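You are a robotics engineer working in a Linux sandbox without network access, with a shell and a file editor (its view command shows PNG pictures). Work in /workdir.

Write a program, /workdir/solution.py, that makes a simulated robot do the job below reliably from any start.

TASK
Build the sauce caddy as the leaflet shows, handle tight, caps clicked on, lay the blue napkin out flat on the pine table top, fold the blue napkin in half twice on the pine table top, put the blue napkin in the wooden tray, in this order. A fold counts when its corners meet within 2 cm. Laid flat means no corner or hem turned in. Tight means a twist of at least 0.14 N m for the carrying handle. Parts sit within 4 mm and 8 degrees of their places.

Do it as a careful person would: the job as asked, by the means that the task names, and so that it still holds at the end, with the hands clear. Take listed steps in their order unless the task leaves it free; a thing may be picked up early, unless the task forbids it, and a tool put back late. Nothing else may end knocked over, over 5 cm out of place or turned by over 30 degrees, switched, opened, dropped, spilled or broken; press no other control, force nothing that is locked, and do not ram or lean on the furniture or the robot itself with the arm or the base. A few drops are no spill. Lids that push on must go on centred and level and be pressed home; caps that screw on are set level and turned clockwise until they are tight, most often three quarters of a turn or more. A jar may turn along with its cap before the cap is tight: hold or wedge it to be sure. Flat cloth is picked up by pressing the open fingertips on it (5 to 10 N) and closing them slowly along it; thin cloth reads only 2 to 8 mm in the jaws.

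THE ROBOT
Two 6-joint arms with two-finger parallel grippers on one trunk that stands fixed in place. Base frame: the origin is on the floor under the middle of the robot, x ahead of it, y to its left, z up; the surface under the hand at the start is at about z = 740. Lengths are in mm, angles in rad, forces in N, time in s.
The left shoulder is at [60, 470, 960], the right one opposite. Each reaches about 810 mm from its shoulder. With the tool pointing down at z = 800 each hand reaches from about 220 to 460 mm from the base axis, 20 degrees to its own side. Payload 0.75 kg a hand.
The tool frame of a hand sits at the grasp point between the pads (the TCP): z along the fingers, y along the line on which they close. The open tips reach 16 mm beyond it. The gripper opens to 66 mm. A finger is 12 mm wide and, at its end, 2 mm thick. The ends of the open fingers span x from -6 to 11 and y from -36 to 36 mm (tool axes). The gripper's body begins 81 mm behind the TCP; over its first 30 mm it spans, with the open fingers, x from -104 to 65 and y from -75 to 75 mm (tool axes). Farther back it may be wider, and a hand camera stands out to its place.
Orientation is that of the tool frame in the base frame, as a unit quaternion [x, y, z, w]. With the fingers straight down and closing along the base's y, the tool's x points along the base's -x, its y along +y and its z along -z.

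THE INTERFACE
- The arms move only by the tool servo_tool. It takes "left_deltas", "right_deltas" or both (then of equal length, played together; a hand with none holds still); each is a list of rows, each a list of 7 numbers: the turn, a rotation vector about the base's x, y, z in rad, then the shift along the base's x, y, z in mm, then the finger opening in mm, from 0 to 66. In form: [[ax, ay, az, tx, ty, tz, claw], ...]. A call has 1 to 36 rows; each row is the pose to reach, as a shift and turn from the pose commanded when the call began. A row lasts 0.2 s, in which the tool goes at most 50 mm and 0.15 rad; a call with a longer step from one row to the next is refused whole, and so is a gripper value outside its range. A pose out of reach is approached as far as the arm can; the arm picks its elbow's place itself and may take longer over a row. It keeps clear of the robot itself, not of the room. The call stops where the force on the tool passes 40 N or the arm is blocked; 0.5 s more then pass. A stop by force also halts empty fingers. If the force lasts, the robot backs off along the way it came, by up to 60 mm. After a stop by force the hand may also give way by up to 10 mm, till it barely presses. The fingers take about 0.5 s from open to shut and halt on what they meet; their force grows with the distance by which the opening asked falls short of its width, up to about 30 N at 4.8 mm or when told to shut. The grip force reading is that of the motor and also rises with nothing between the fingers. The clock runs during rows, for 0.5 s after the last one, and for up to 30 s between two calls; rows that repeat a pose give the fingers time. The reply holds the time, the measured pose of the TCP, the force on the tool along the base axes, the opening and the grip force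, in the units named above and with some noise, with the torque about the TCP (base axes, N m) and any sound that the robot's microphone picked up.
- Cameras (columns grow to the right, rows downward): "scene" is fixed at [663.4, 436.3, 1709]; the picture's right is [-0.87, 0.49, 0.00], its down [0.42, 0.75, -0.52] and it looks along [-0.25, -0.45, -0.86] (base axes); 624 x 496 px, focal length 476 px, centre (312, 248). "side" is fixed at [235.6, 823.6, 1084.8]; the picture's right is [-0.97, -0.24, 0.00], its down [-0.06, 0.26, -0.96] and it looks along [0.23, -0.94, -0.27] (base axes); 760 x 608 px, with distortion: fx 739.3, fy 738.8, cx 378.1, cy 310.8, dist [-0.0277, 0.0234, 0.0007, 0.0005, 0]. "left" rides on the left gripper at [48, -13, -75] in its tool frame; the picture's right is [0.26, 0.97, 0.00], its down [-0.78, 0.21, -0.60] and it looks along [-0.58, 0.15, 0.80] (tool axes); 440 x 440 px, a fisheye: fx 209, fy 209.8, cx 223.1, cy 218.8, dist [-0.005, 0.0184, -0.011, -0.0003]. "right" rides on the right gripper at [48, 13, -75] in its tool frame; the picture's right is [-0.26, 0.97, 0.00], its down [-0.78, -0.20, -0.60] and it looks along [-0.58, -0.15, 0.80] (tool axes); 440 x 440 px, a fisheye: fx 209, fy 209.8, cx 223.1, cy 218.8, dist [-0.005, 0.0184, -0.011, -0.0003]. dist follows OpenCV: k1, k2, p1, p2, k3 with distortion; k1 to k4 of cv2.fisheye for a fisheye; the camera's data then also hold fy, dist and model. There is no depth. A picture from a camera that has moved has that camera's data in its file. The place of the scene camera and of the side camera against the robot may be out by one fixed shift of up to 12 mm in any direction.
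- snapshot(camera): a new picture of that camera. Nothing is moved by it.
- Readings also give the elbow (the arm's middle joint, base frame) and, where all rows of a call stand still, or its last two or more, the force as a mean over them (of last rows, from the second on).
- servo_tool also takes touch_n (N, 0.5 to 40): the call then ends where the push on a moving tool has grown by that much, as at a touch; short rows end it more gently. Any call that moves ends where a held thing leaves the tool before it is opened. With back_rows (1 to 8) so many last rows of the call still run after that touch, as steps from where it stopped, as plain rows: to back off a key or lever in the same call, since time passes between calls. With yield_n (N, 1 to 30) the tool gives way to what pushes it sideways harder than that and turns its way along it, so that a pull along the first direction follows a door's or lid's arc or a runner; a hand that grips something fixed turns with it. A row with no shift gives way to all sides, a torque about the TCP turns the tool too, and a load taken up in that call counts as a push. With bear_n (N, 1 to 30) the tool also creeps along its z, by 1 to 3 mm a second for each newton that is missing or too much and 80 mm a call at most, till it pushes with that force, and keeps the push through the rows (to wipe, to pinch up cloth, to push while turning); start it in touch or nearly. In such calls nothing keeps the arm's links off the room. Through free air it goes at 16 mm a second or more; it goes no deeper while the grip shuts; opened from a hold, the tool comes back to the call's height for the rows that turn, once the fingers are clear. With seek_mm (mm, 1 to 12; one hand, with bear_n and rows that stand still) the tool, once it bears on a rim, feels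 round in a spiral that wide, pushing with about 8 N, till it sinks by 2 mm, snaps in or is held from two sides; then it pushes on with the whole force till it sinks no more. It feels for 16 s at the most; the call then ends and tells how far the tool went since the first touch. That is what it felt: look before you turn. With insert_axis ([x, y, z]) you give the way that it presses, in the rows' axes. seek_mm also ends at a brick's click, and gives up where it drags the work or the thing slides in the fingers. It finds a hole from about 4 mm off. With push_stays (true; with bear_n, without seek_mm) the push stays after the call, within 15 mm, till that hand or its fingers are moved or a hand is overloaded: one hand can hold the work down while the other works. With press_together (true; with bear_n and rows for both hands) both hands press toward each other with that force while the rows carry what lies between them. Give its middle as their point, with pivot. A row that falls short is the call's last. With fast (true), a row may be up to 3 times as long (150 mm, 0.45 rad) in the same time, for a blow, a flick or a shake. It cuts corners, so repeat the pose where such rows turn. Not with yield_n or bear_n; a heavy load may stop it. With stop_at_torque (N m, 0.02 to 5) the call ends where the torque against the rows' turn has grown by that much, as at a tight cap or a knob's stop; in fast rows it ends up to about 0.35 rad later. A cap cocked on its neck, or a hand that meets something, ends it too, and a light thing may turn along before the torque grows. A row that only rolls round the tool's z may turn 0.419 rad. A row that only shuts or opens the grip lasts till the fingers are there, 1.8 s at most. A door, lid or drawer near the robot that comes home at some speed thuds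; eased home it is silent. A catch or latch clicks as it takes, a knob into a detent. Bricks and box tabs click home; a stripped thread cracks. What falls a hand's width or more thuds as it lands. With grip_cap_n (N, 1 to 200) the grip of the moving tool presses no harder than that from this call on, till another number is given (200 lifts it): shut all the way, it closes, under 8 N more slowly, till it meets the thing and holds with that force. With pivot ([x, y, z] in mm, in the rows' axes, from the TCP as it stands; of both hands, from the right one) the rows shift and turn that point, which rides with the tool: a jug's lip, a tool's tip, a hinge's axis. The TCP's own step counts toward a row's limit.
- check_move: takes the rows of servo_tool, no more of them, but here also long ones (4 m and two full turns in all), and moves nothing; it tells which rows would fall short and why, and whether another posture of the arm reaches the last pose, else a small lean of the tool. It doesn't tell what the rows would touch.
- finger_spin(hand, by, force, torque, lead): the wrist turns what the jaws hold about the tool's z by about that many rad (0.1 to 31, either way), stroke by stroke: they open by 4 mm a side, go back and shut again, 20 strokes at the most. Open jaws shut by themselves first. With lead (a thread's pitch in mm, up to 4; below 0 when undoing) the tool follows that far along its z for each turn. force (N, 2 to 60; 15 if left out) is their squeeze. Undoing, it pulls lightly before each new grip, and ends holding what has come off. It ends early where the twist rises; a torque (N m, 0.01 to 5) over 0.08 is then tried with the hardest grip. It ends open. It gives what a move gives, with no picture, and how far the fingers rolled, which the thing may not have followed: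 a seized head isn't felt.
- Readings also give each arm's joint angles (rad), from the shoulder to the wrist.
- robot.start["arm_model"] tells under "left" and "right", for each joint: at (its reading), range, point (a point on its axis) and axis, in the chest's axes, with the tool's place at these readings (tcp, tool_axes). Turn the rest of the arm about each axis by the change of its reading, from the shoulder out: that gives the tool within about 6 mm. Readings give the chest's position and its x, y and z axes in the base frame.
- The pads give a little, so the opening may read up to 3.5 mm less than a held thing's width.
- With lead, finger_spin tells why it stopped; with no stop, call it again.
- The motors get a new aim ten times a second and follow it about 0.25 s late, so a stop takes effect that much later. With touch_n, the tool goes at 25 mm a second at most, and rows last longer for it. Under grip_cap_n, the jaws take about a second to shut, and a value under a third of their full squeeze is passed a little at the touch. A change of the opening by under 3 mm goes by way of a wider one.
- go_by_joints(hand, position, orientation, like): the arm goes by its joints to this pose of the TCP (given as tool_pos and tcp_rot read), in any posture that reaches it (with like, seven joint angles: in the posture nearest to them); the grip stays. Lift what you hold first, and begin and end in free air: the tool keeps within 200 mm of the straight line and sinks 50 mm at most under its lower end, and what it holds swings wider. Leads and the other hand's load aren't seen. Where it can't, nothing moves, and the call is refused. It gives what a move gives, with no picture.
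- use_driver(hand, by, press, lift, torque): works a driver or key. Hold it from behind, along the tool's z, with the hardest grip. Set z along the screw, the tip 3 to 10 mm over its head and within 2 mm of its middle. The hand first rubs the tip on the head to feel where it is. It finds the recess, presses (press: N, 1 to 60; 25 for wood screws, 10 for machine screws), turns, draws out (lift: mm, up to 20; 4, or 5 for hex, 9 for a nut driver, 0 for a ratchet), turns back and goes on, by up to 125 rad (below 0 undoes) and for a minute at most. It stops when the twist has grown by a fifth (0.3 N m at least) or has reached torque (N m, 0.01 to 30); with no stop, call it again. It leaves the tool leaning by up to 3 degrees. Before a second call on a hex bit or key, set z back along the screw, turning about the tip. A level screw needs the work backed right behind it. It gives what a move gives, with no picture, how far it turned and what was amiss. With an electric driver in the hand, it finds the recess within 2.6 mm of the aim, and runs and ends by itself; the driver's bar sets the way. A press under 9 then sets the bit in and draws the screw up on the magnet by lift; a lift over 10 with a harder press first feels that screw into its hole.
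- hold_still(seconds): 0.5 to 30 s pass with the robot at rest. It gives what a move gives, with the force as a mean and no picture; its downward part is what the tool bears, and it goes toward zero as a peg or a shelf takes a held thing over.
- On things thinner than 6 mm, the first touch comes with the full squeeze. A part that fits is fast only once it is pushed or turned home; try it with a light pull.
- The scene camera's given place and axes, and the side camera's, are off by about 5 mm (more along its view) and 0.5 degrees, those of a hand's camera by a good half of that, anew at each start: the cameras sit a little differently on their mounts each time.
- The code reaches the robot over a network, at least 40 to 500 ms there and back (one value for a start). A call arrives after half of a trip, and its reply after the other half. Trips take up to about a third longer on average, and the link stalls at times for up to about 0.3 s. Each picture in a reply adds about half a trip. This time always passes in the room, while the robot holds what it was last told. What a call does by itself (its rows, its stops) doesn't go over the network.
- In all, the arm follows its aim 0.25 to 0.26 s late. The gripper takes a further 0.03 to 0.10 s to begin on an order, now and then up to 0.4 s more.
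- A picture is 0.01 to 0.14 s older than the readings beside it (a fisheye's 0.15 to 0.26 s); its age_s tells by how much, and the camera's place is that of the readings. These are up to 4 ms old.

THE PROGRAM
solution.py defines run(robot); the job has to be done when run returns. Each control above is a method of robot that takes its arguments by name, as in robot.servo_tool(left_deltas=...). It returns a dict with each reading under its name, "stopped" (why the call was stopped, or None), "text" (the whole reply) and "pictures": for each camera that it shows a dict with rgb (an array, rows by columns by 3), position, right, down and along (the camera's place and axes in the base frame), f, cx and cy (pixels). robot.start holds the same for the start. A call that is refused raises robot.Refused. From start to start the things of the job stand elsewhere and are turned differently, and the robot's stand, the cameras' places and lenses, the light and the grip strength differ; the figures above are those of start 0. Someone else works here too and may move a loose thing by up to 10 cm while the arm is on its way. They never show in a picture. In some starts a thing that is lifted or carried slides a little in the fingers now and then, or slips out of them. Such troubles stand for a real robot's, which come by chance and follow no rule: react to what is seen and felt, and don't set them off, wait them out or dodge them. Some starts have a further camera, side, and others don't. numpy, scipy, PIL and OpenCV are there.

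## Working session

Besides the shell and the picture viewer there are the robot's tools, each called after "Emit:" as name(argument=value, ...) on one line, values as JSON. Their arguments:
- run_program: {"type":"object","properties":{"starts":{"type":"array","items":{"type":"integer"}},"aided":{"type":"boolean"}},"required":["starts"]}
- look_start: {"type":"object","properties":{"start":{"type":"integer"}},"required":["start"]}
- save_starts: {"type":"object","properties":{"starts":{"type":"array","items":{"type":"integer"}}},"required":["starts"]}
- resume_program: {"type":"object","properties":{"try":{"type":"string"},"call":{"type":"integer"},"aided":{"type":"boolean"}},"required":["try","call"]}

Start 0 reads:
t: 0.0
left_tool_pos: [328.2, 129.3, 1013.9]
left_tcp_rot: [0.001, 1.0, 0.006, -0.006]
left_ft_force: [0.1, -0.2, -0.4]
left_moment: [-0.01, 0.0, 0.0]
left_finger_gap: 66.2
left_gripper_force: 0.0
left_joint angles: [0.902, 0.271, 0.0, 1.365, 0.003, 1.522, 0.901]
left_elbow: [144.3, 362.8, 1231.9]
right_tool_pos: [384.4, -224.6, 986.1]
right_tcp_rot: [-0.002, 1.0, -0.004, -0.006]
right_ft_force: [-0.4, 0.2, 0.5]
right_moment: [0.01, 0.01, 0.03]
right_finger_gap: 66.0
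right_gripper_force: 0.0
right_joint angles: [0.648, 0.19, 0.0, 1.573, 0.002, 1.395, 0.642]
right_elbow: [152.6, -400.5, 1242.2]
chest position: [0.2, 0.1, 960.0]
chest axes: [[1.0, 0.0, 0.0], [0.0, 1.0, 0.0], [0.0, 0.0, 1.0]]
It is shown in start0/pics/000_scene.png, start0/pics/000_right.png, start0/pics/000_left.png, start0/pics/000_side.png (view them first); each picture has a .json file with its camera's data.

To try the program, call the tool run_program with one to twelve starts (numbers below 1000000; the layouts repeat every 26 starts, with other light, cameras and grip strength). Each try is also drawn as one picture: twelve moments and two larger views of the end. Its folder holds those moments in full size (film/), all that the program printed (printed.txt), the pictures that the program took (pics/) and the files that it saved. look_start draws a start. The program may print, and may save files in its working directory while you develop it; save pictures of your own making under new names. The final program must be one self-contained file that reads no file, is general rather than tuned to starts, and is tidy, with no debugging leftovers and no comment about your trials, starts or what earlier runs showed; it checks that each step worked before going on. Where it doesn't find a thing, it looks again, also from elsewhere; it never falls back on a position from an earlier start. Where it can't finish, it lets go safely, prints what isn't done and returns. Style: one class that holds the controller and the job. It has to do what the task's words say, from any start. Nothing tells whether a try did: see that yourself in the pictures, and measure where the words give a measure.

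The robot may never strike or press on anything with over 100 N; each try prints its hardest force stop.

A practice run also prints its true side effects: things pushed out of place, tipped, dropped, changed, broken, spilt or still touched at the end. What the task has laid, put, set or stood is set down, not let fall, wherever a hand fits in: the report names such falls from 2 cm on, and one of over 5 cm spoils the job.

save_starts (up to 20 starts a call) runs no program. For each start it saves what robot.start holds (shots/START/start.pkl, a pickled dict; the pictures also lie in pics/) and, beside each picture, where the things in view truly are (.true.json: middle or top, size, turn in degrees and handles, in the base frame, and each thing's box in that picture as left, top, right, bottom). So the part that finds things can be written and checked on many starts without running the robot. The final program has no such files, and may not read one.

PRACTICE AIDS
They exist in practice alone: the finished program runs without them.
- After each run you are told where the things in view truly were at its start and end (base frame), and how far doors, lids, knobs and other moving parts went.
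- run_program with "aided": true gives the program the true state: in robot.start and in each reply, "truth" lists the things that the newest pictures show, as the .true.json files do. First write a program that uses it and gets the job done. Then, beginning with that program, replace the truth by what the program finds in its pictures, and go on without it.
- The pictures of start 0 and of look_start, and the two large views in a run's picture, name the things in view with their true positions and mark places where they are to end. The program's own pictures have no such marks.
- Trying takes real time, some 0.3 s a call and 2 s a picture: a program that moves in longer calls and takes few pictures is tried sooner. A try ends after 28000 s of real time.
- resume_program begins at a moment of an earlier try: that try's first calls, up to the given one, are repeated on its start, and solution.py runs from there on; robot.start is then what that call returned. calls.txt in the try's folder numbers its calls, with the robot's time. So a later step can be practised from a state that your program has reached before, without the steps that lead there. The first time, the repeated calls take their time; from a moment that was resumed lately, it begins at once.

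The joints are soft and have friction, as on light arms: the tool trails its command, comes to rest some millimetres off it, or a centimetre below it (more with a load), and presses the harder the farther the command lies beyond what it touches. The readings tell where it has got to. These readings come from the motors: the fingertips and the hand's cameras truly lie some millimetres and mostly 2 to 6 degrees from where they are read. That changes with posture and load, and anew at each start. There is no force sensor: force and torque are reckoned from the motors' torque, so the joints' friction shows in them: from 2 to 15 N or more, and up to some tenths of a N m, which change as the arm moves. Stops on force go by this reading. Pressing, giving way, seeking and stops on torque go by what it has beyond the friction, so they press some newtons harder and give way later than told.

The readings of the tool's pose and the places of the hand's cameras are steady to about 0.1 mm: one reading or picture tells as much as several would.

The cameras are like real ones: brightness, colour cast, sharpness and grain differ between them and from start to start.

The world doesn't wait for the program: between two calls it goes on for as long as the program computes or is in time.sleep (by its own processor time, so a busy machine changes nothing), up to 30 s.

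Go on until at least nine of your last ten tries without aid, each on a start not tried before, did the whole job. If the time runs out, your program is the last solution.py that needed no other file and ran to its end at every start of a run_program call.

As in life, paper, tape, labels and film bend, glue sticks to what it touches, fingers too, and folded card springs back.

```bash
cd /workdir; ls -laR . | head -60; nproc; free -g; python3 -V
```

```text
.:
total 16
drwxr-xr-x  4 agent agent 4096 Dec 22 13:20 .
drwxr-xr-x 22 root  root  4096 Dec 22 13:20 ..
drwxr-xr-x  2 agent agent 4096 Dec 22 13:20 pics
drwxr-xr-x  3 agent agent 4096 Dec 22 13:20 start0

./pics:
total 8
drwxr-xr-x 2 agent agent 4096 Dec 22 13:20 .
drwxr-xr-x 4 agent agent 4096 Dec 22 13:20 ..

./start0:
total 12
drwxr-xr-x 3 agent agent 4096 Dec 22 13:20 .
drwxr-xr-x 4 agent agent 4096 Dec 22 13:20 ..
drwxr-xr-x 2 agent agent 4096 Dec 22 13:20 pics

./start0/pics:
total 1496
drwxr-xr-x 2 agent agent   4096 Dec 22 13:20 .
drwxr-xr-x 3 agent agent   4096 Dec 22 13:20 ..
-rw-r--r-- 1 agent agent    270 Jan  1  1970 000_left.json
-rw-r--r-- 1 agent agent 246553 Jan  1  1970 000_left.png
-rw-r--r-- 1 agent agent    274 Jan  1  1970 000_right.json
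-rw-r--r-- 1 agent agent 233242 Jan  1  1970 000_right.png
-rw-r--r-- 1 agent agent    194 Jan  1  1970 000_scene.json
-rw-r--r-- 1 agent agent 448511 Jan  1  1970 000_scene.png
-rw-r--r-- 1 agent agent    273 Jan  1  1970 000_side.json
-rw-r--r-- 1 agent agent 571668 Jan  1  1970 000_side.png
2
               total        used        free      shared  buff/cache   available
Mem:               3           0           3           0           0           3
Swap:              0           0           0
Python 3.13.15
```

View /workdir/start0/pics/000_scene.png

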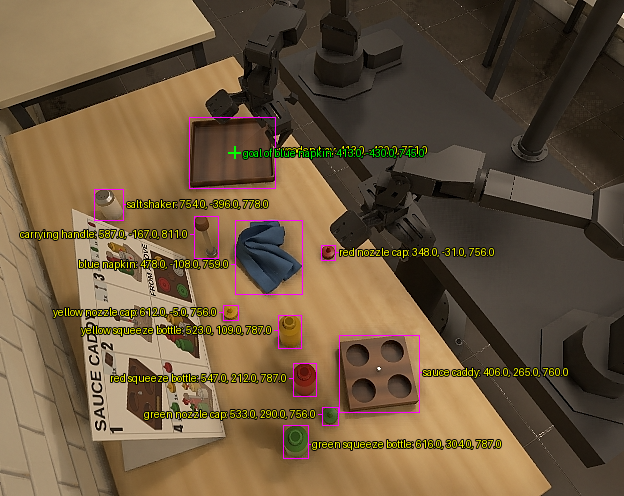

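View /workdir/start0/pics/000_right.png

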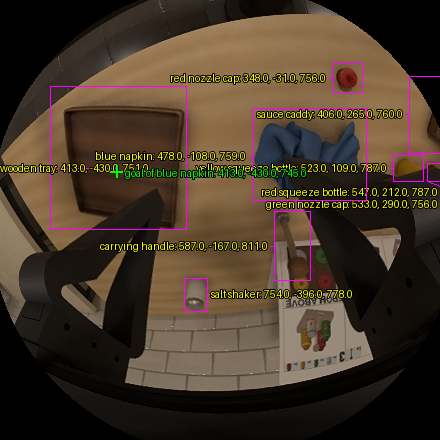

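View /workdir/start0/pics/000_left.png

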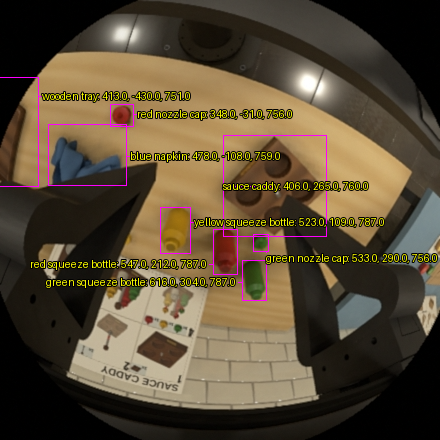

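View /workdir/start0/pics/000_side.png

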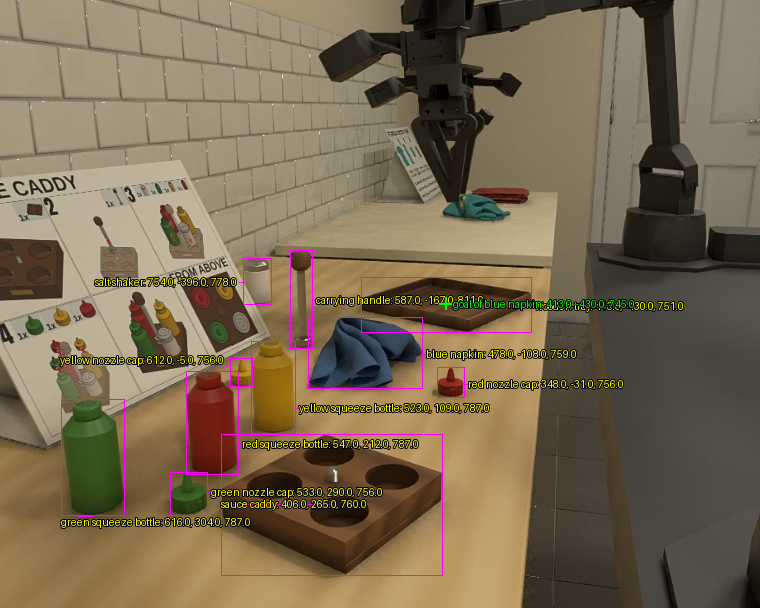

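Emit:
save_starts(starts=[0,1,2,3,4,5,6,7,8,9,10,11,12,13,14,15,16,17,18,19])

```text
shots/0: start.pkl, pics/000_scene.true.json, pics/000_right.true.json, pics/000_left.true.json, pics/000_side.true.json
shots/1: start.pkl, pics/000_scene.true.json, pics/000_right.true.json, pics/000_left.true.json, pics/000_side.true.json
shots/2: start.pkl, pics/000_scene.true.json, pics/000_right.true.json, pics/000_left.true.json, pics/000_side.true.json
shots/3: start.pkl, pics/000_scene.true.json, pics/000_right.true.json, pics/000_left.true.json, pics/000_side.true.json
shots/4: start.pkl, pics/000_scene.true.json, pics/000_right.true.json, pics/000_left.true.json, pics/000_side.true.json
shots/5: start.pkl, pics/000_scene.true.json, pics/000_right.true.json, pics/000_left.true.json, pics/000_side.true.json
shots/6: start.pkl, pics/000_scene.true.json, pics/000_right.true.json, pics/000_left.true.json, pics/000_side.true.json
shots/7: start.pkl, pics/000_scene.true.json, pics/000_right.true.json, pics/000_left.true.json, pics/000_side.true.json
shots/8: start.pkl, pics/000_scene.true.json, pics/000_right.true.json, pics/000_left.true.json, pics/000_side.true.json
shots/9: start.pkl, pics/000_scene.true.json, pics/000_right.true.json, pics/000_left.true.json, pics/000_side.true.json
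shots/10: start.pkl, pics/000_scene.true.json, pics/000_right.true.json, pics/000_left.true.json, pics/000_side.true.json
shots/11: start.pkl, pics/000_scene.true.json, pics/000_right.true.json, pics/000_left.true.json, pics/000_side.true.json
shots/12: start.pkl, pics/000_scene.true.json, pics/000_right.true.json, pics/000_left.true.json, pics/000_side.true.json
shots/13: start.pkl, pics/000_scene.true.json, pics/000_right.true.json, pics/000_left.true.json, pics/000_side.true.json
shots/14: start.pkl, pics/000_scene.true.json, pics/000_right.true.json, pics/000_left.true.json, pics/000_side.true.json
shots/15: start.pkl, pics/000_scene.true.json, pics/000_right.true.json, pics/000_left.true.json, pics/000_side.true.json
shots/16: start.pkl, pics/000_scene.true.json, pics/000_right.true.json, pics/000_left.true.json, pics/000_side.true.json
shots/17: start.pkl, pics/000_scene.true.json, pics/000_right.true.json, pics/000_left.true.json, pics/000_side.true.json
shots/18: start.pkl, pics/000_scene.true.json, pics/000_right.true.json, pics/000_left.true.json, pics/000_side.true.json
shots/19: start.pkl, pics/000_scene.true.json, pics/000_right.true.json, pics/000_left.true.json, pics/000_side.true.json
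```

```bash
cd /workdir; cat start0/pics/*.json; ls -R shots | head -50; pip list 2>/dev/null
```

```text
{"position": [280.8, 115.1, 1088.2], "right": [-0.2554, 0.9667, 0.0132], "down": [0.7831, 0.1989, 0.5893], "along": [0.567, 0.1608, -0.8078], "f": 209.0, "cx": 223.1, "cy": 218.8, "fy": 209.8, "dist": [-0.005, 0.0184, -0.011, -0.0003], "model": "fisheye", "age_s": 0.24}{"position": [335.8, -210.6, 1061.4], "right": [0.2507, 0.968, -0.0118], "down": [0.7847, -0.1961, 0.5881], "along": [0.5669, -0.1567, -0.8087], "f": 209.0, "cx": 223.1, "cy": 218.8, "fy": 209.8, "dist": [-0.005, 0.0184, -0.011, -0.0003], "model": "fisheye", "age_s": 0.206}{"position": [663.4, 436.3, 1709.0], "right": [-0.8728, 0.488, 0.0], "down": [0.4182, 0.748, -0.5154], "along": [-0.2515, -0.4499, -0.8569], "f": 476.0, "cx": 312.0, "cy": 248.0, "age_s": 0.107}{"position": [235.6, 823.6, 1084.8], "right": [-0.9719, -0.2355, 0.0], "down": [-0.0626, 0.2584, -0.964], "along": [0.227, -0.9369, -0.2659], "f": 739.3, "cx": 378.1, "cy": 310.8, "fy": 738.8, "dist": [-0.0277, 0.0234, 0.0007, 0.0005, 0], "model": "radial", "age_s": 0.126}shots:
0
1
10
11
12
13
14
15
16
17
18
19
2
3
4
5
6
7
8
9

shots/0:
pics
start.pkl

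shots/0/pics:
000_left.json
000_left.png
000_left.true.json
000_right.json
000_right.png
000_right.true.json
000_scene.json
000_scene.png
000_scene.true.json
000_side.json
000_side.png
000_side.true.json

shots/1:
pics
start.pkl

shots/1/pics:
000_left.json
000_left.png
000_left.true.json
000_right.json
000_right.png
```

Emit:
save_starts(starts=[20,21,22,23,24,25,26,27,28,29,30,31,32,33,34,35,36,37,38,39])

```text
shots/20: start.pkl, pics/000_scene.true.json, pics/000_right.true.json, pics/000_left.true.json, pics/000_side.true.json
shots/21: start.pkl, pics/000_scene.true.json, pics/000_right.true.json, pics/000_left.true.json, pics/000_side.true.json
shots/22: start.pkl, pics/000_scene.true.json, pics/000_right.true.json, pics/000_left.true.json, pics/000_side.true.json
shots/23: start.pkl, pics/000_scene.true.json, pics/000_right.true.json, pics/000_left.true.json, pics/000_side.true.json
shots/24: start.pkl, pics/000_scene.true.json, pics/000_right.true.json, pics/000_left.true.json, pics/000_side.true.json
shots/25: start.pkl, pics/000_scene.true.json, pics/000_right.true.json, pics/000_left.true.json, pics/000_side.true.json
shots/26: start.pkl, pics/000_scene.true.json, pics/000_right.true.json, pics/000_left.true.json, pics/000_side.true.json
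shots/27: start.pkl, pics/000_scene.true.json, pics/000_right.true.json, pics/000_left.true.json, pics/000_side.true.json
shots/28: start.pkl, pics/000_scene.true.json, pics/000_right.true.json, pics/000_left.true.json, pics/000_side.true.json
shots/29: start.pkl, pics/000_scene.true.json, pics/000_right.true.json, pics/000_left.true.json, pics/000_side.true.json
shots/30: start.pkl, pics/000_scene.true.json, pics/000_right.true.json, pics/000_left.true.json, pics/000_side.true.json
shots/31: start.pkl, pics/000_scene.true.json, pics/000_right.true.json, pics/000_left.true.json, pics/000_side.true.json
shots/32: start.pkl, pics/000_scene.true.json, pics/000_right.true.json, pics/000_left.true.json, pics/000_side.true.json
shots/33: start.pkl, pics/000_scene.true.json, pics/000_right.true.json, pics/000_left.true.json, pics/000_side.true.json
shots/34: start.pkl, pics/000_scene.true.json, pics/000_right.true.json, pics/000_left.true.json, pics/000_side.true.json
shots/35: start.pkl, pics/000_scene.true.json, pics/000_right.true.json, pics/000_left.true.json, pics/000_side.true.json
shots/36: start.pkl, pics/000_scene.true.json, pics/000_right.true.json, pics/000_left.true.json, pics/000_side.true.json
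shots/37: start.pkl, pics/000_scene.true.json, pics/000_right.true.json, pics/000_left.true.json, pics/000_side.true.json
shots/38: start.pkl, pics/000_scene.true.json, pics/000_right.true.json, pics/000_left.true.json, pics/000_side.true.json
shots/39: start.pkl, pics/000_scene.true.json, pics/000_right.true.json, pics/000_left.true.json, pics/000_side.true.json
```

```bash
cd /workdir; mkdir -p dev v; cat > dev/mont.py <<'E'
import sys,cv2,numpy as np
def mont(ims,cols,scale=1.0,labels=None):
    ims=[cv2.resize(i,None,fx=scale,fy=scale,interpolation=cv2.INTER_CUBIC if scale>1 else cv2.INTER_AREA) for i in ims]
    h=max(i.shape[0] for i in ims);w=max(i.shape[1] for i in ims)
    rows=(len(ims)+cols-1)//cols
    o=np.zeros((rows*h,cols*w,3),np.uint8)
    for k,i in enumerate(ims):
        if i.ndim==2:i=cv2.cvtColor(i,cv2.COLOR_GRAY2BGR)
        i=np.ascontiguousarray(i)
        if labels: cv2.putText(i,str(labels[k]),(4,16),0,0.55,(0,255,255),1,cv2.LINE_AA)
        o[k//cols*h:k//cols*h+i.shape[0],k%cols*w:k%cols*w+i.shape[1]]=i
    return o
if __name__=='__main__':
    out,cols,scale=sys.argv[1],int(sys.argv[2]),float(sys.argv[3])
    f=sys.argv[4:]
    cv2.imwrite(out,mont([cv2.imread(x) for x in f],cols,scale,[x[-28:] for x in f]))
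E
python3 dev/mont.py v/a.png 3 1 shots/{0,1,2,3,4,5,6,7,8}/pics/000_scene.png
python3 dev/mont.py v/b.png 3 1 shots/{9,10,11,12,13,14,15,16,17}/pics/000_scene.png
python3 dev/mont.py v/c.png 3 1 shots/{18,19,20,21,22,23,24,25,26}/pics/000_scene.png
python3 dev/mont.py v/d.png 1 2 shots/0/pics/000_side.png
ls shots/*/pics/000_side.png | wc -l
```

```text
40
```

View /workdir/v/a.png

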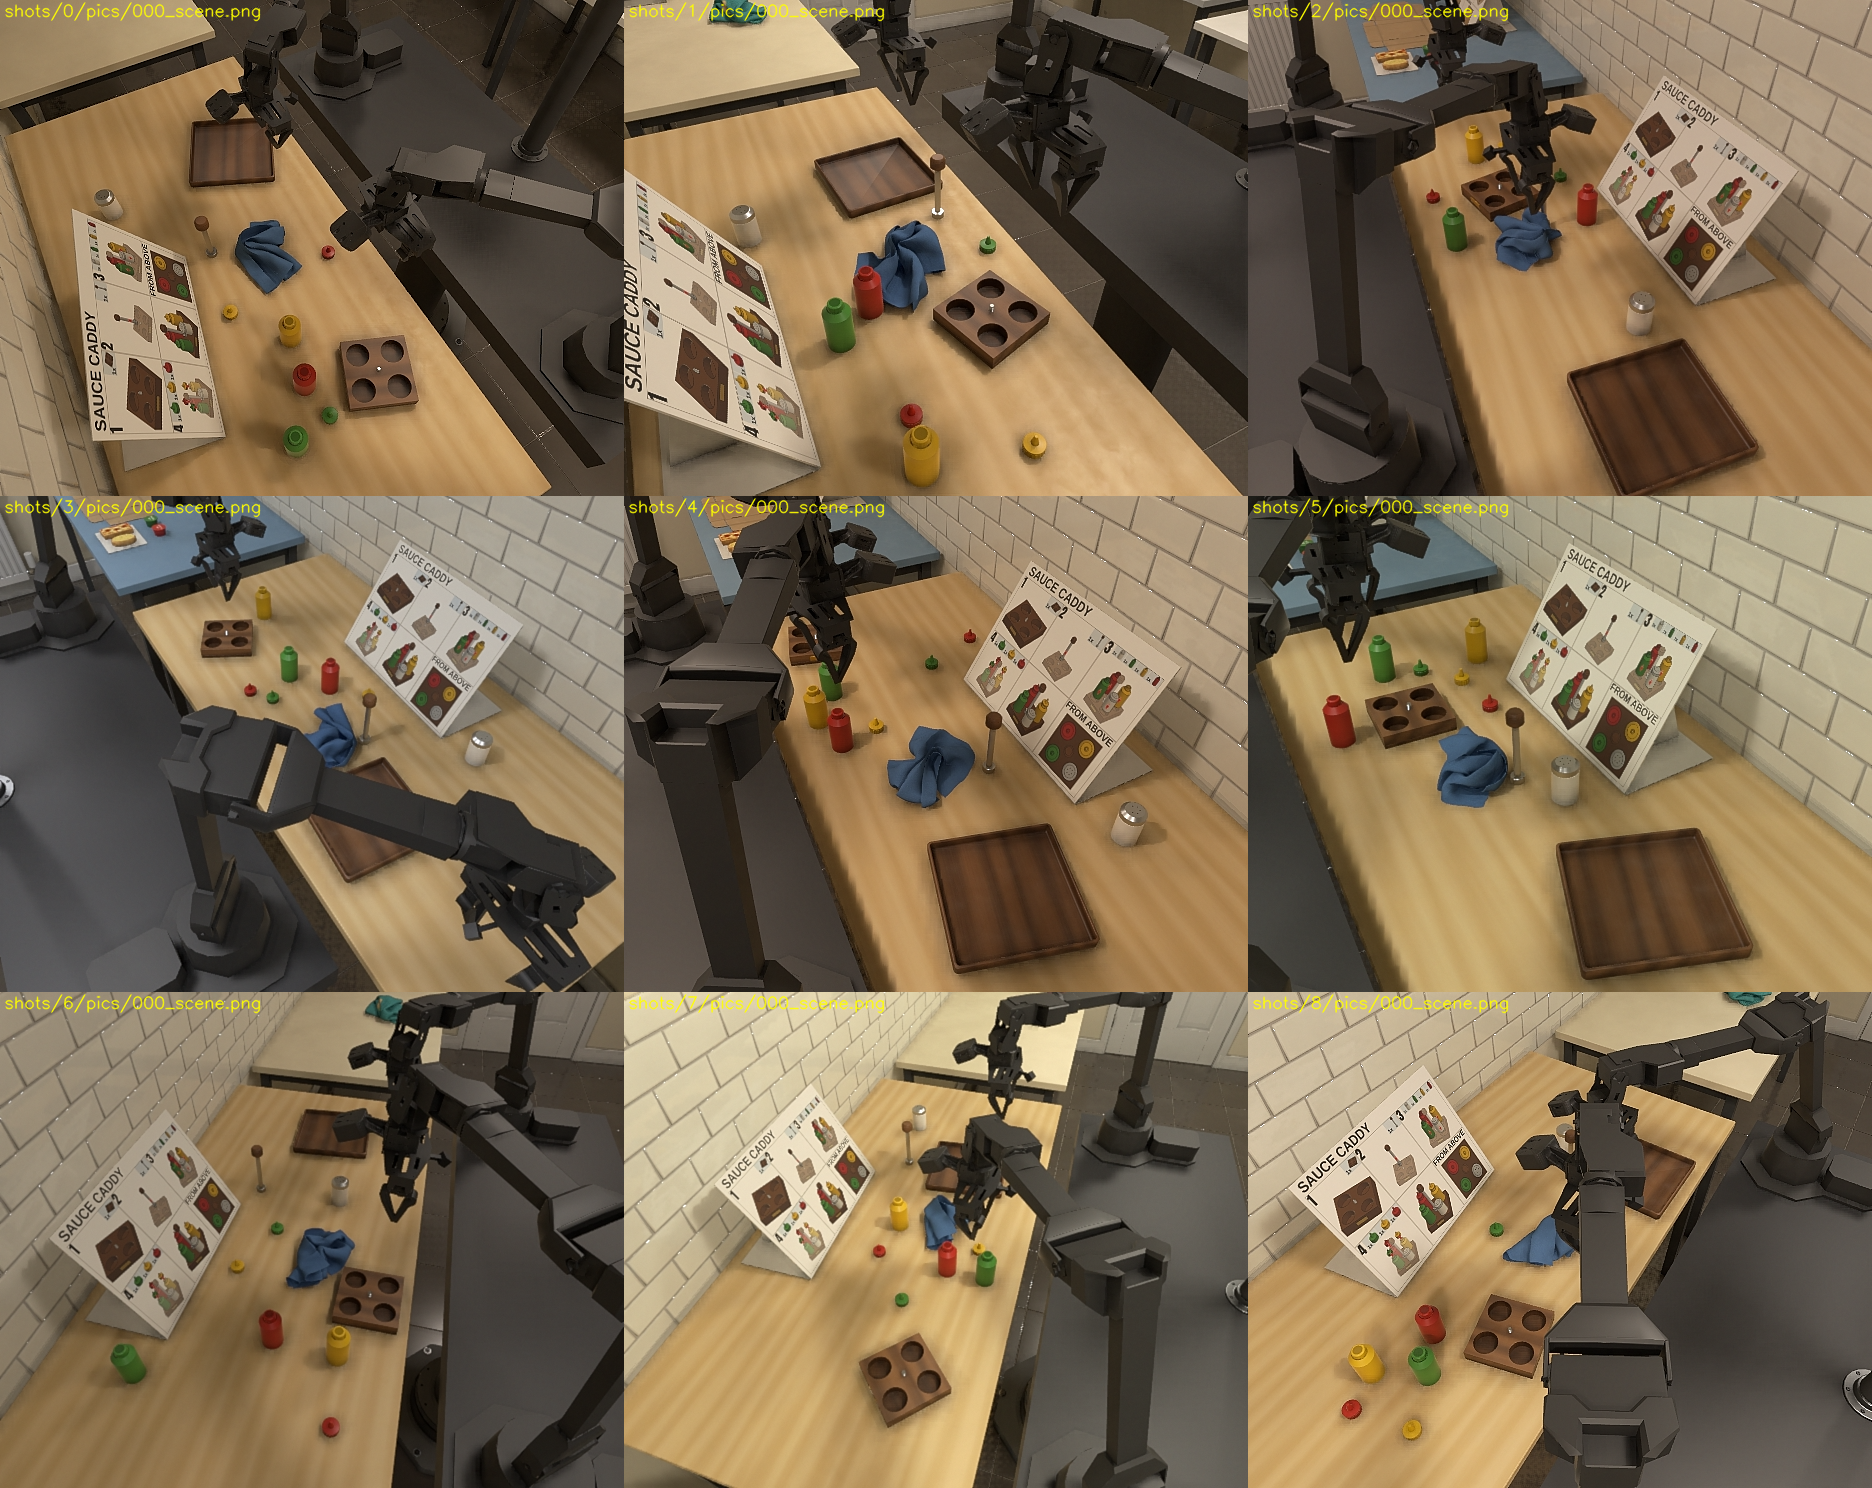

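View /workdir/v/d.png

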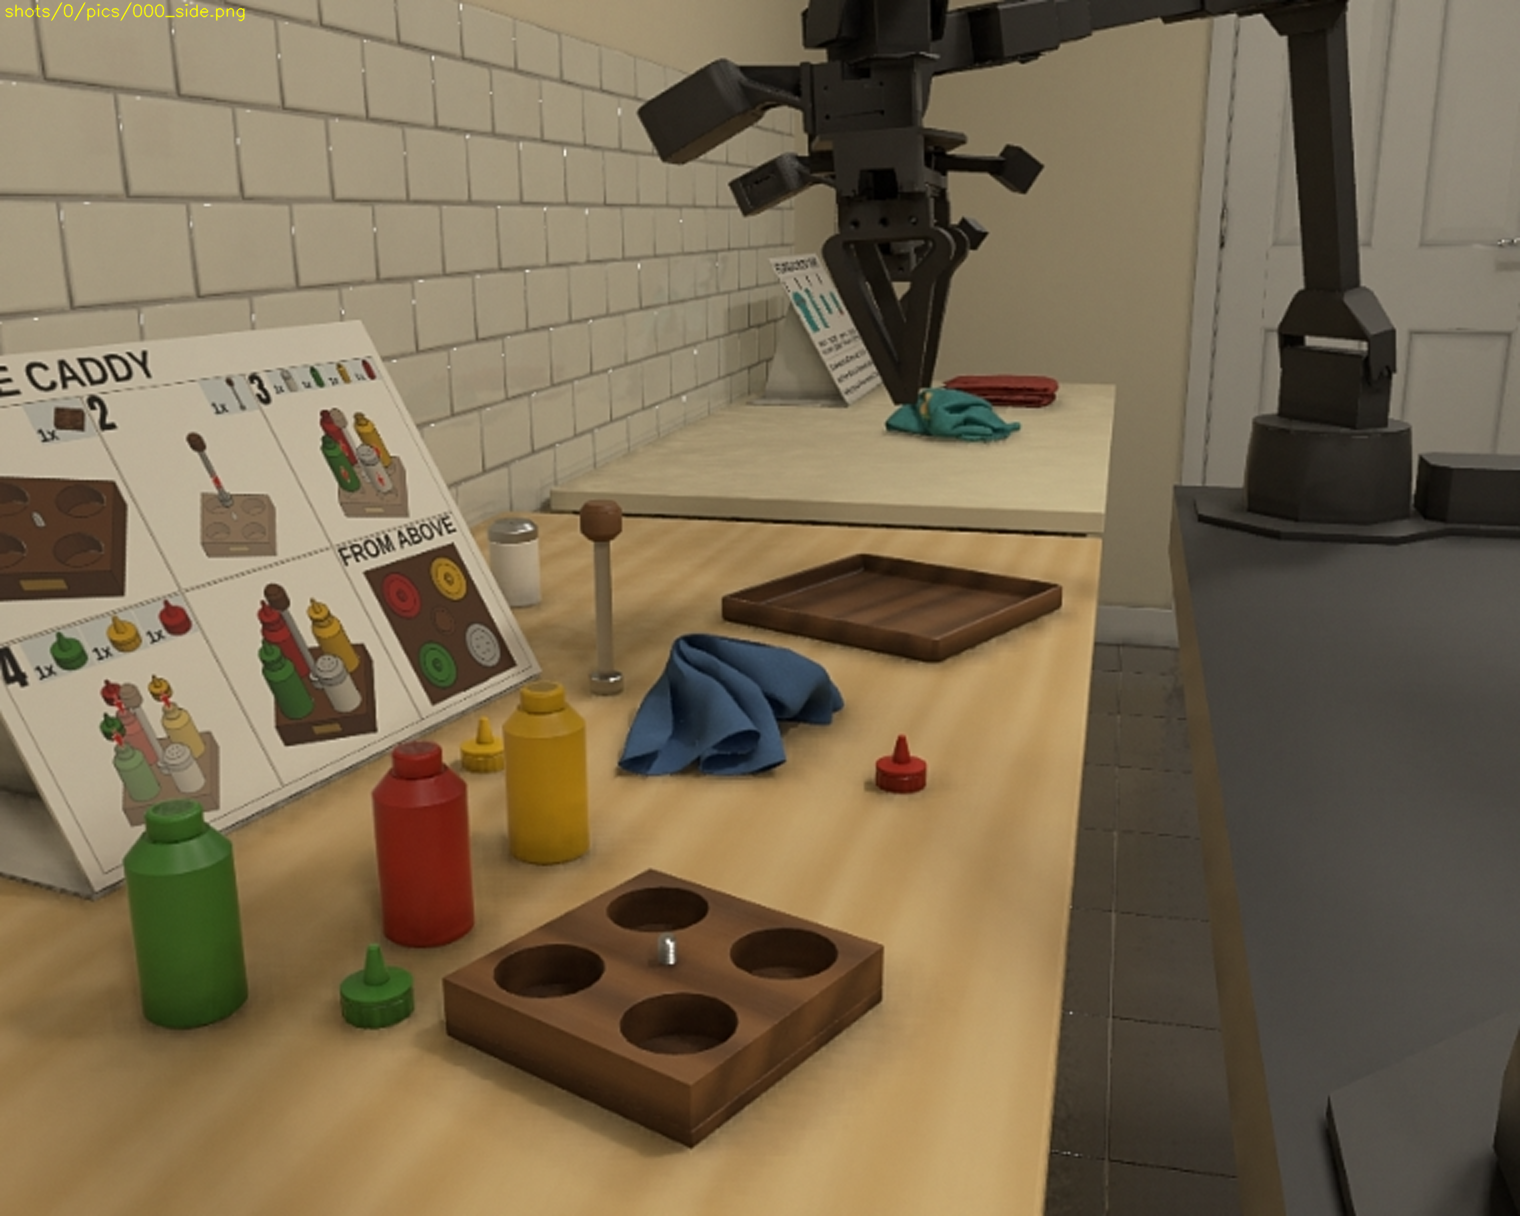

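View /workdir/v/b.png

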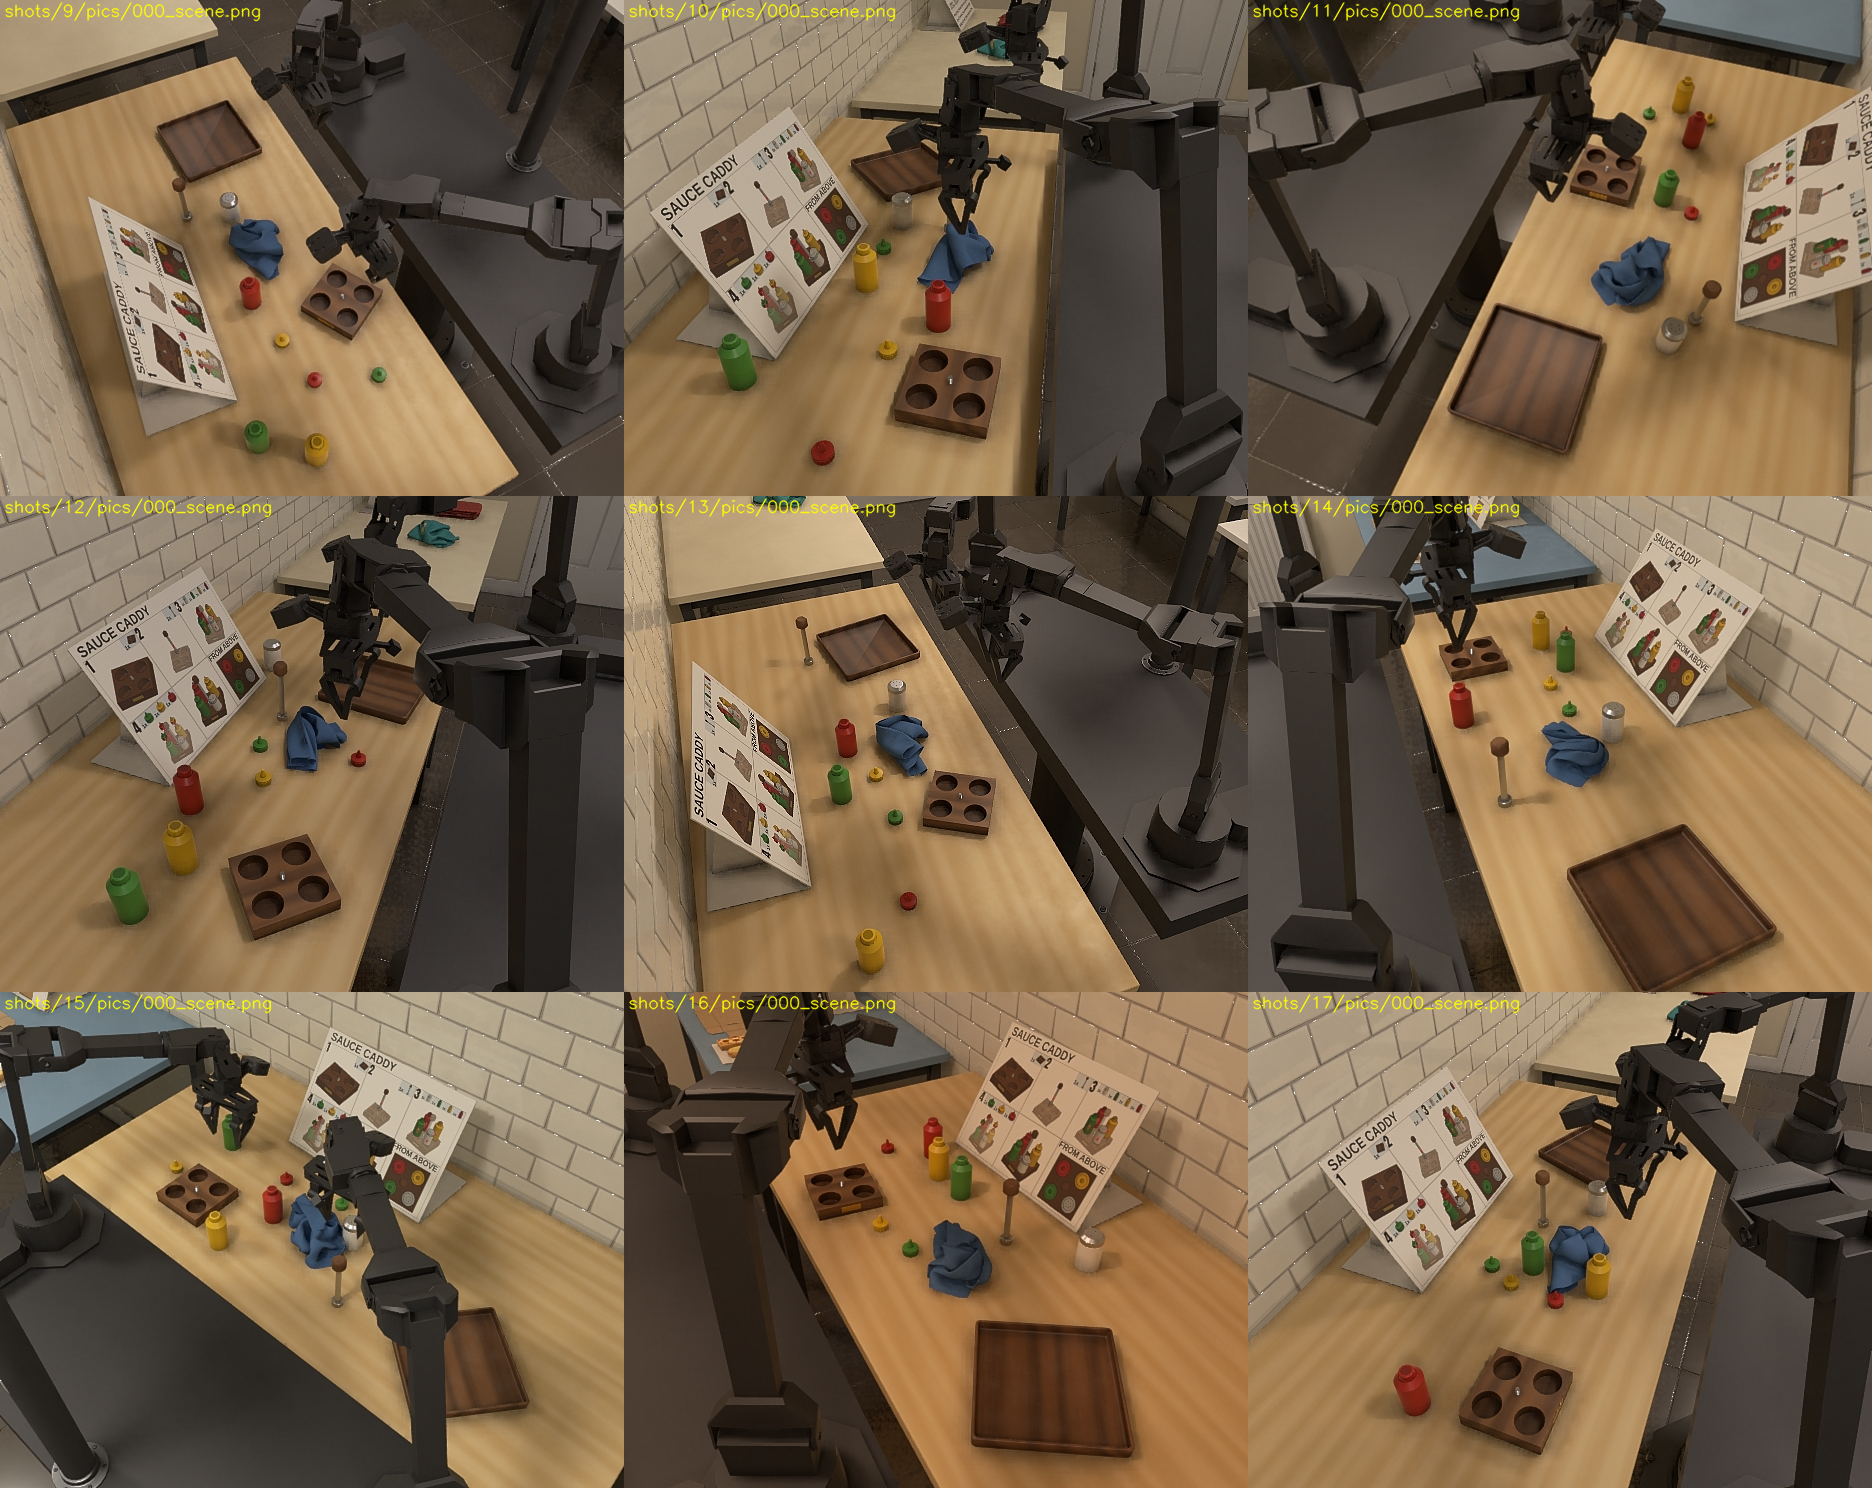

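View /workdir/v/c.png

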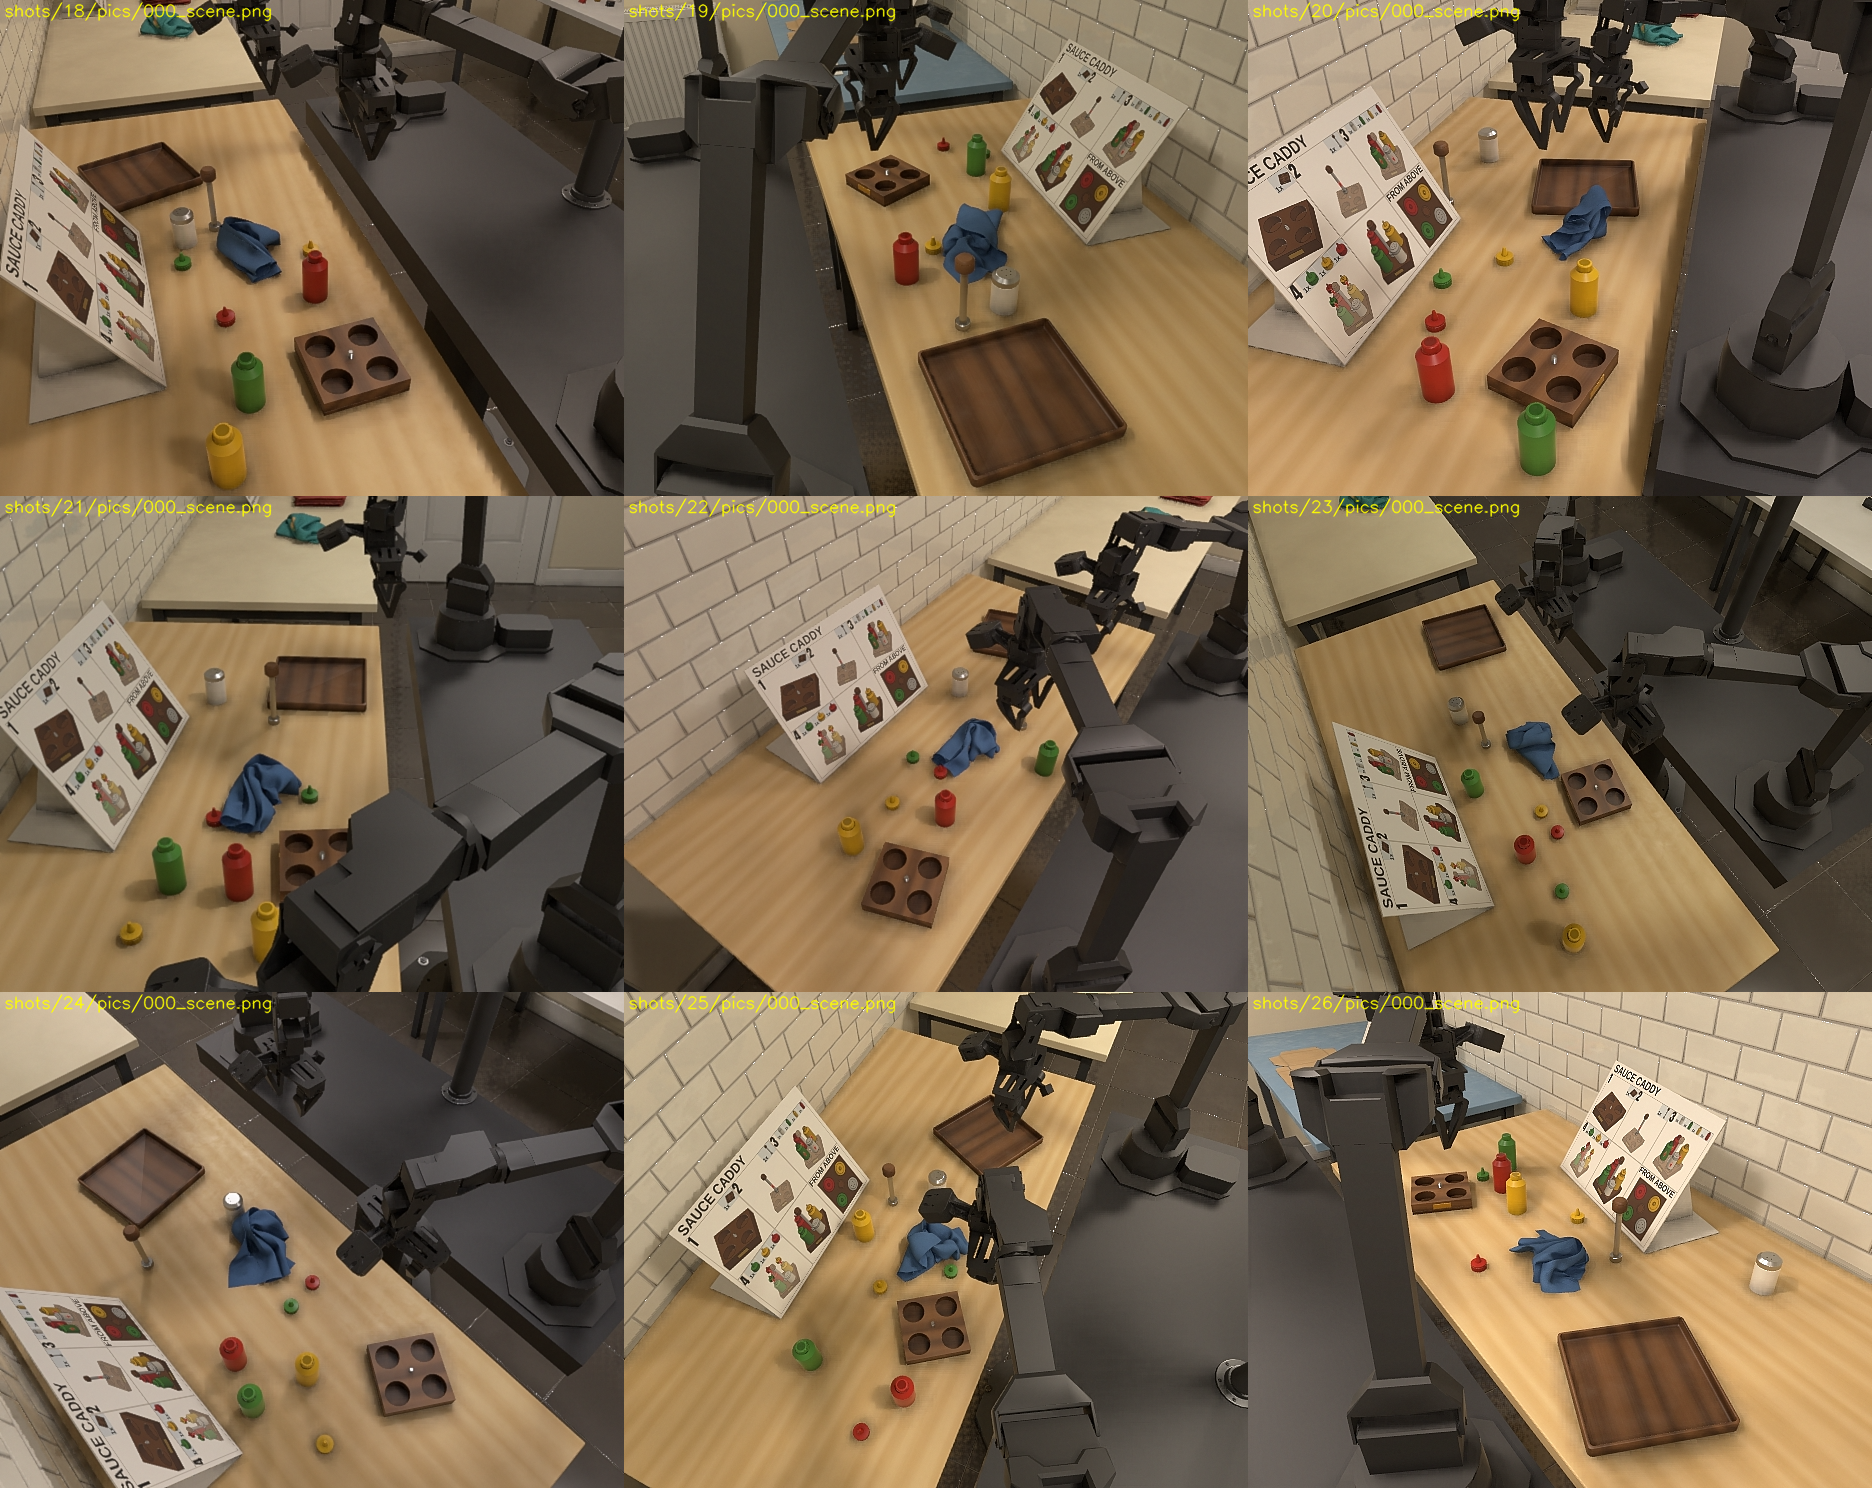

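```bash
cd /workdir; cat > dev/tr.py <<'E'
import json,glob,pickle,numpy as np
def truth(s):
    T={}
    for f in glob.glob(f'/workdir/shots/{s}/pics/*.true.json'):
        for t in json.load(open(f))['things']: T[t['name']]=t
    return T
def start(s): return pickle.load(open(f'/workdir/shots/{s}/start.pkl','rb'))
E
cd dev; python3 -c "
from tr import *
names=set()
for s in range(28):
    T=truth(s); names|=set(T)
    def c(n):
        return '%4d,%4d'%tuple(T[n]['centre'][:2]) if n in T else '    --   '
    print('%2d'%s,'cad',c('sauce caddy'),'%4d'%T['sauce caddy']['yaw'],'B',*[c(k+' squeeze bottle') for k in ('red','yellow','green')],'S',c('salt shaker'),'H',c('carrying handle'),'C',*[c(k+' nozzle cap') for k in ('red','yellow','green')],'N',c('blue napkin'),'T',c('wooden tray'),T['pine table top']['top'],T['pine table top']['yaw'])
print(names)
"
```

```text
 0 cad  406, 265  -23 B  547, 212  523, 109  616, 304 S  754,-396 H  587,-167 C  348, -31  612,  -5  533, 290 N  478,-108 T  413,-430 [590.0, -100.0, 740.0] 90.0
 1 cad  386,  11  -73 B  558, -99  595, 194  623, -55 S  706,-372 H  342,-283 C  577, 118  445, 231  301,-149 N  463,-177 T  406,-464 [590.0, -200.0, 740.0] 90.0
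 2 cad  417, 157  -75 B  571,   2  408, 345  280,  23 S  531,-321 H  475,  19 C  266, 206  491, 374  579, 181 N  418, -34 T  471,-493 [540.0, -100.0, 740.0] 90.0
 3 cad  422, 313  151 B  557,  -1  569, 372  494,  92 S  708,-366 H  529,-193 C  380,  93  623, -78  415,  39 N  456,-154 T  409,-366 [590.0, -100.0, 740.0] 90.0
 4 cad  366, 435  -13 B  309,  68  285, 157  340, 234 S  681,-361 H  546,-118 C  730, 300  389,  86  592, 240 N  427, -75 T     --    [540.0, -50.0, 740.0] 90.0
 5 cad  414, 178   87 B  284, 174  620, 332  420, 355 S  559,-157 H  511, -81 C  563, 141  553, 259  492, 336 N  454, -26 T     --    [540.0, -50.0, 740.0] 90.0
 6 cad  332, 147    0 B  508, 284  372, 290  746, 416 S  458,-160 H  676,-158 C  356, 431  642, 122  588, -18 N  461,  52 T     --    [590.0, 0.0, 740.0] 90.0
 7 cad  416, 333  137 B  416,  43  578, -65  323,  43 S  682,-517 H  649,-326 C  594,  40  357, -39  488, 160 N  470,-106 T  466,-341 [590.0, -100.0, 740.0] 90.0
 8 cad  387, 189   14 B  521, 262  565, 385  473, 333 S  587,-340 H  523,-261 C  544, 456  427, 426  573, -16 N  447, -52 T  377,-354 [590.0, 0.0, 740.0] 90.0
 9 cad  368, 109  120 B  550,  12  578, 387  670, 313 S  495,-235 H  596,-281 C  510, 249  531, 135  383, 301 N  476,-123 T     --    [590.0, -100.0, 740.0] 90.0
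10 cad  329, 269   88 B  378, 121  534,  43  658, 307 S  520,-180 H  414,-179 C  482, 410  447, 205  535, -76 N  373, -81 T     --    [540.0, -50.0, 740.0] 90.0
11 cad  378,  71    1 B  545, 250  494, 365  521,  52 S  605,-282 H  645,-218 C  589,  31  573, 339  424, 310 N  507,-166 T  378,-429 [590.0, -100.0, 740.0] 90.0
12 cad  385, 264   43 B  612, 162  553, 280  577, 383 S  680,-348 H  568,-151 C  363, -67  518,  54  568, -37 N  478, -90 T  399,-343 [590.0, -100.0, 740.0] 90.0
13 cad  387, 182  -30 B  573, -59  657, 457  619,  74 S  418,-170 H  592,-425 C  562, 369  533,  41  528, 171 N  449, -38 T     --    [590.0, -50.0, 740.0] 90.0
14 cad  391, 381   90 B  310, 147  574, 395  592, 273 S  577, -10 H  319,-113 C  653, 418  528, 206  529,  97 N  485, -38 T     --    [590.0, 0.0, 740.0] 90.0Traceback (most recent call last):
  File "<string>", line 8, in <module>
    print('%2d'%s,'cad',c('sauce caddy'),'%4d'%T['sauce caddy']['yaw'],'B',*[c(k+' squeeze bottle') for k in ('red','yellow','green')],'S',c('salt shaker'),'H',c('carrying handle'),'C',*[c(k+' nozzle cap') for k in ('red','yellow','green')],'N',c('blue napkin'),'T',c('wooden tray'),T['pine table top']['top'],T['pine table top']['yaw'])
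                                                                                                                                                                                                                                                                                           ~^^^^^^^^^^^^^^^^^^
KeyError: 'pine table top'
```

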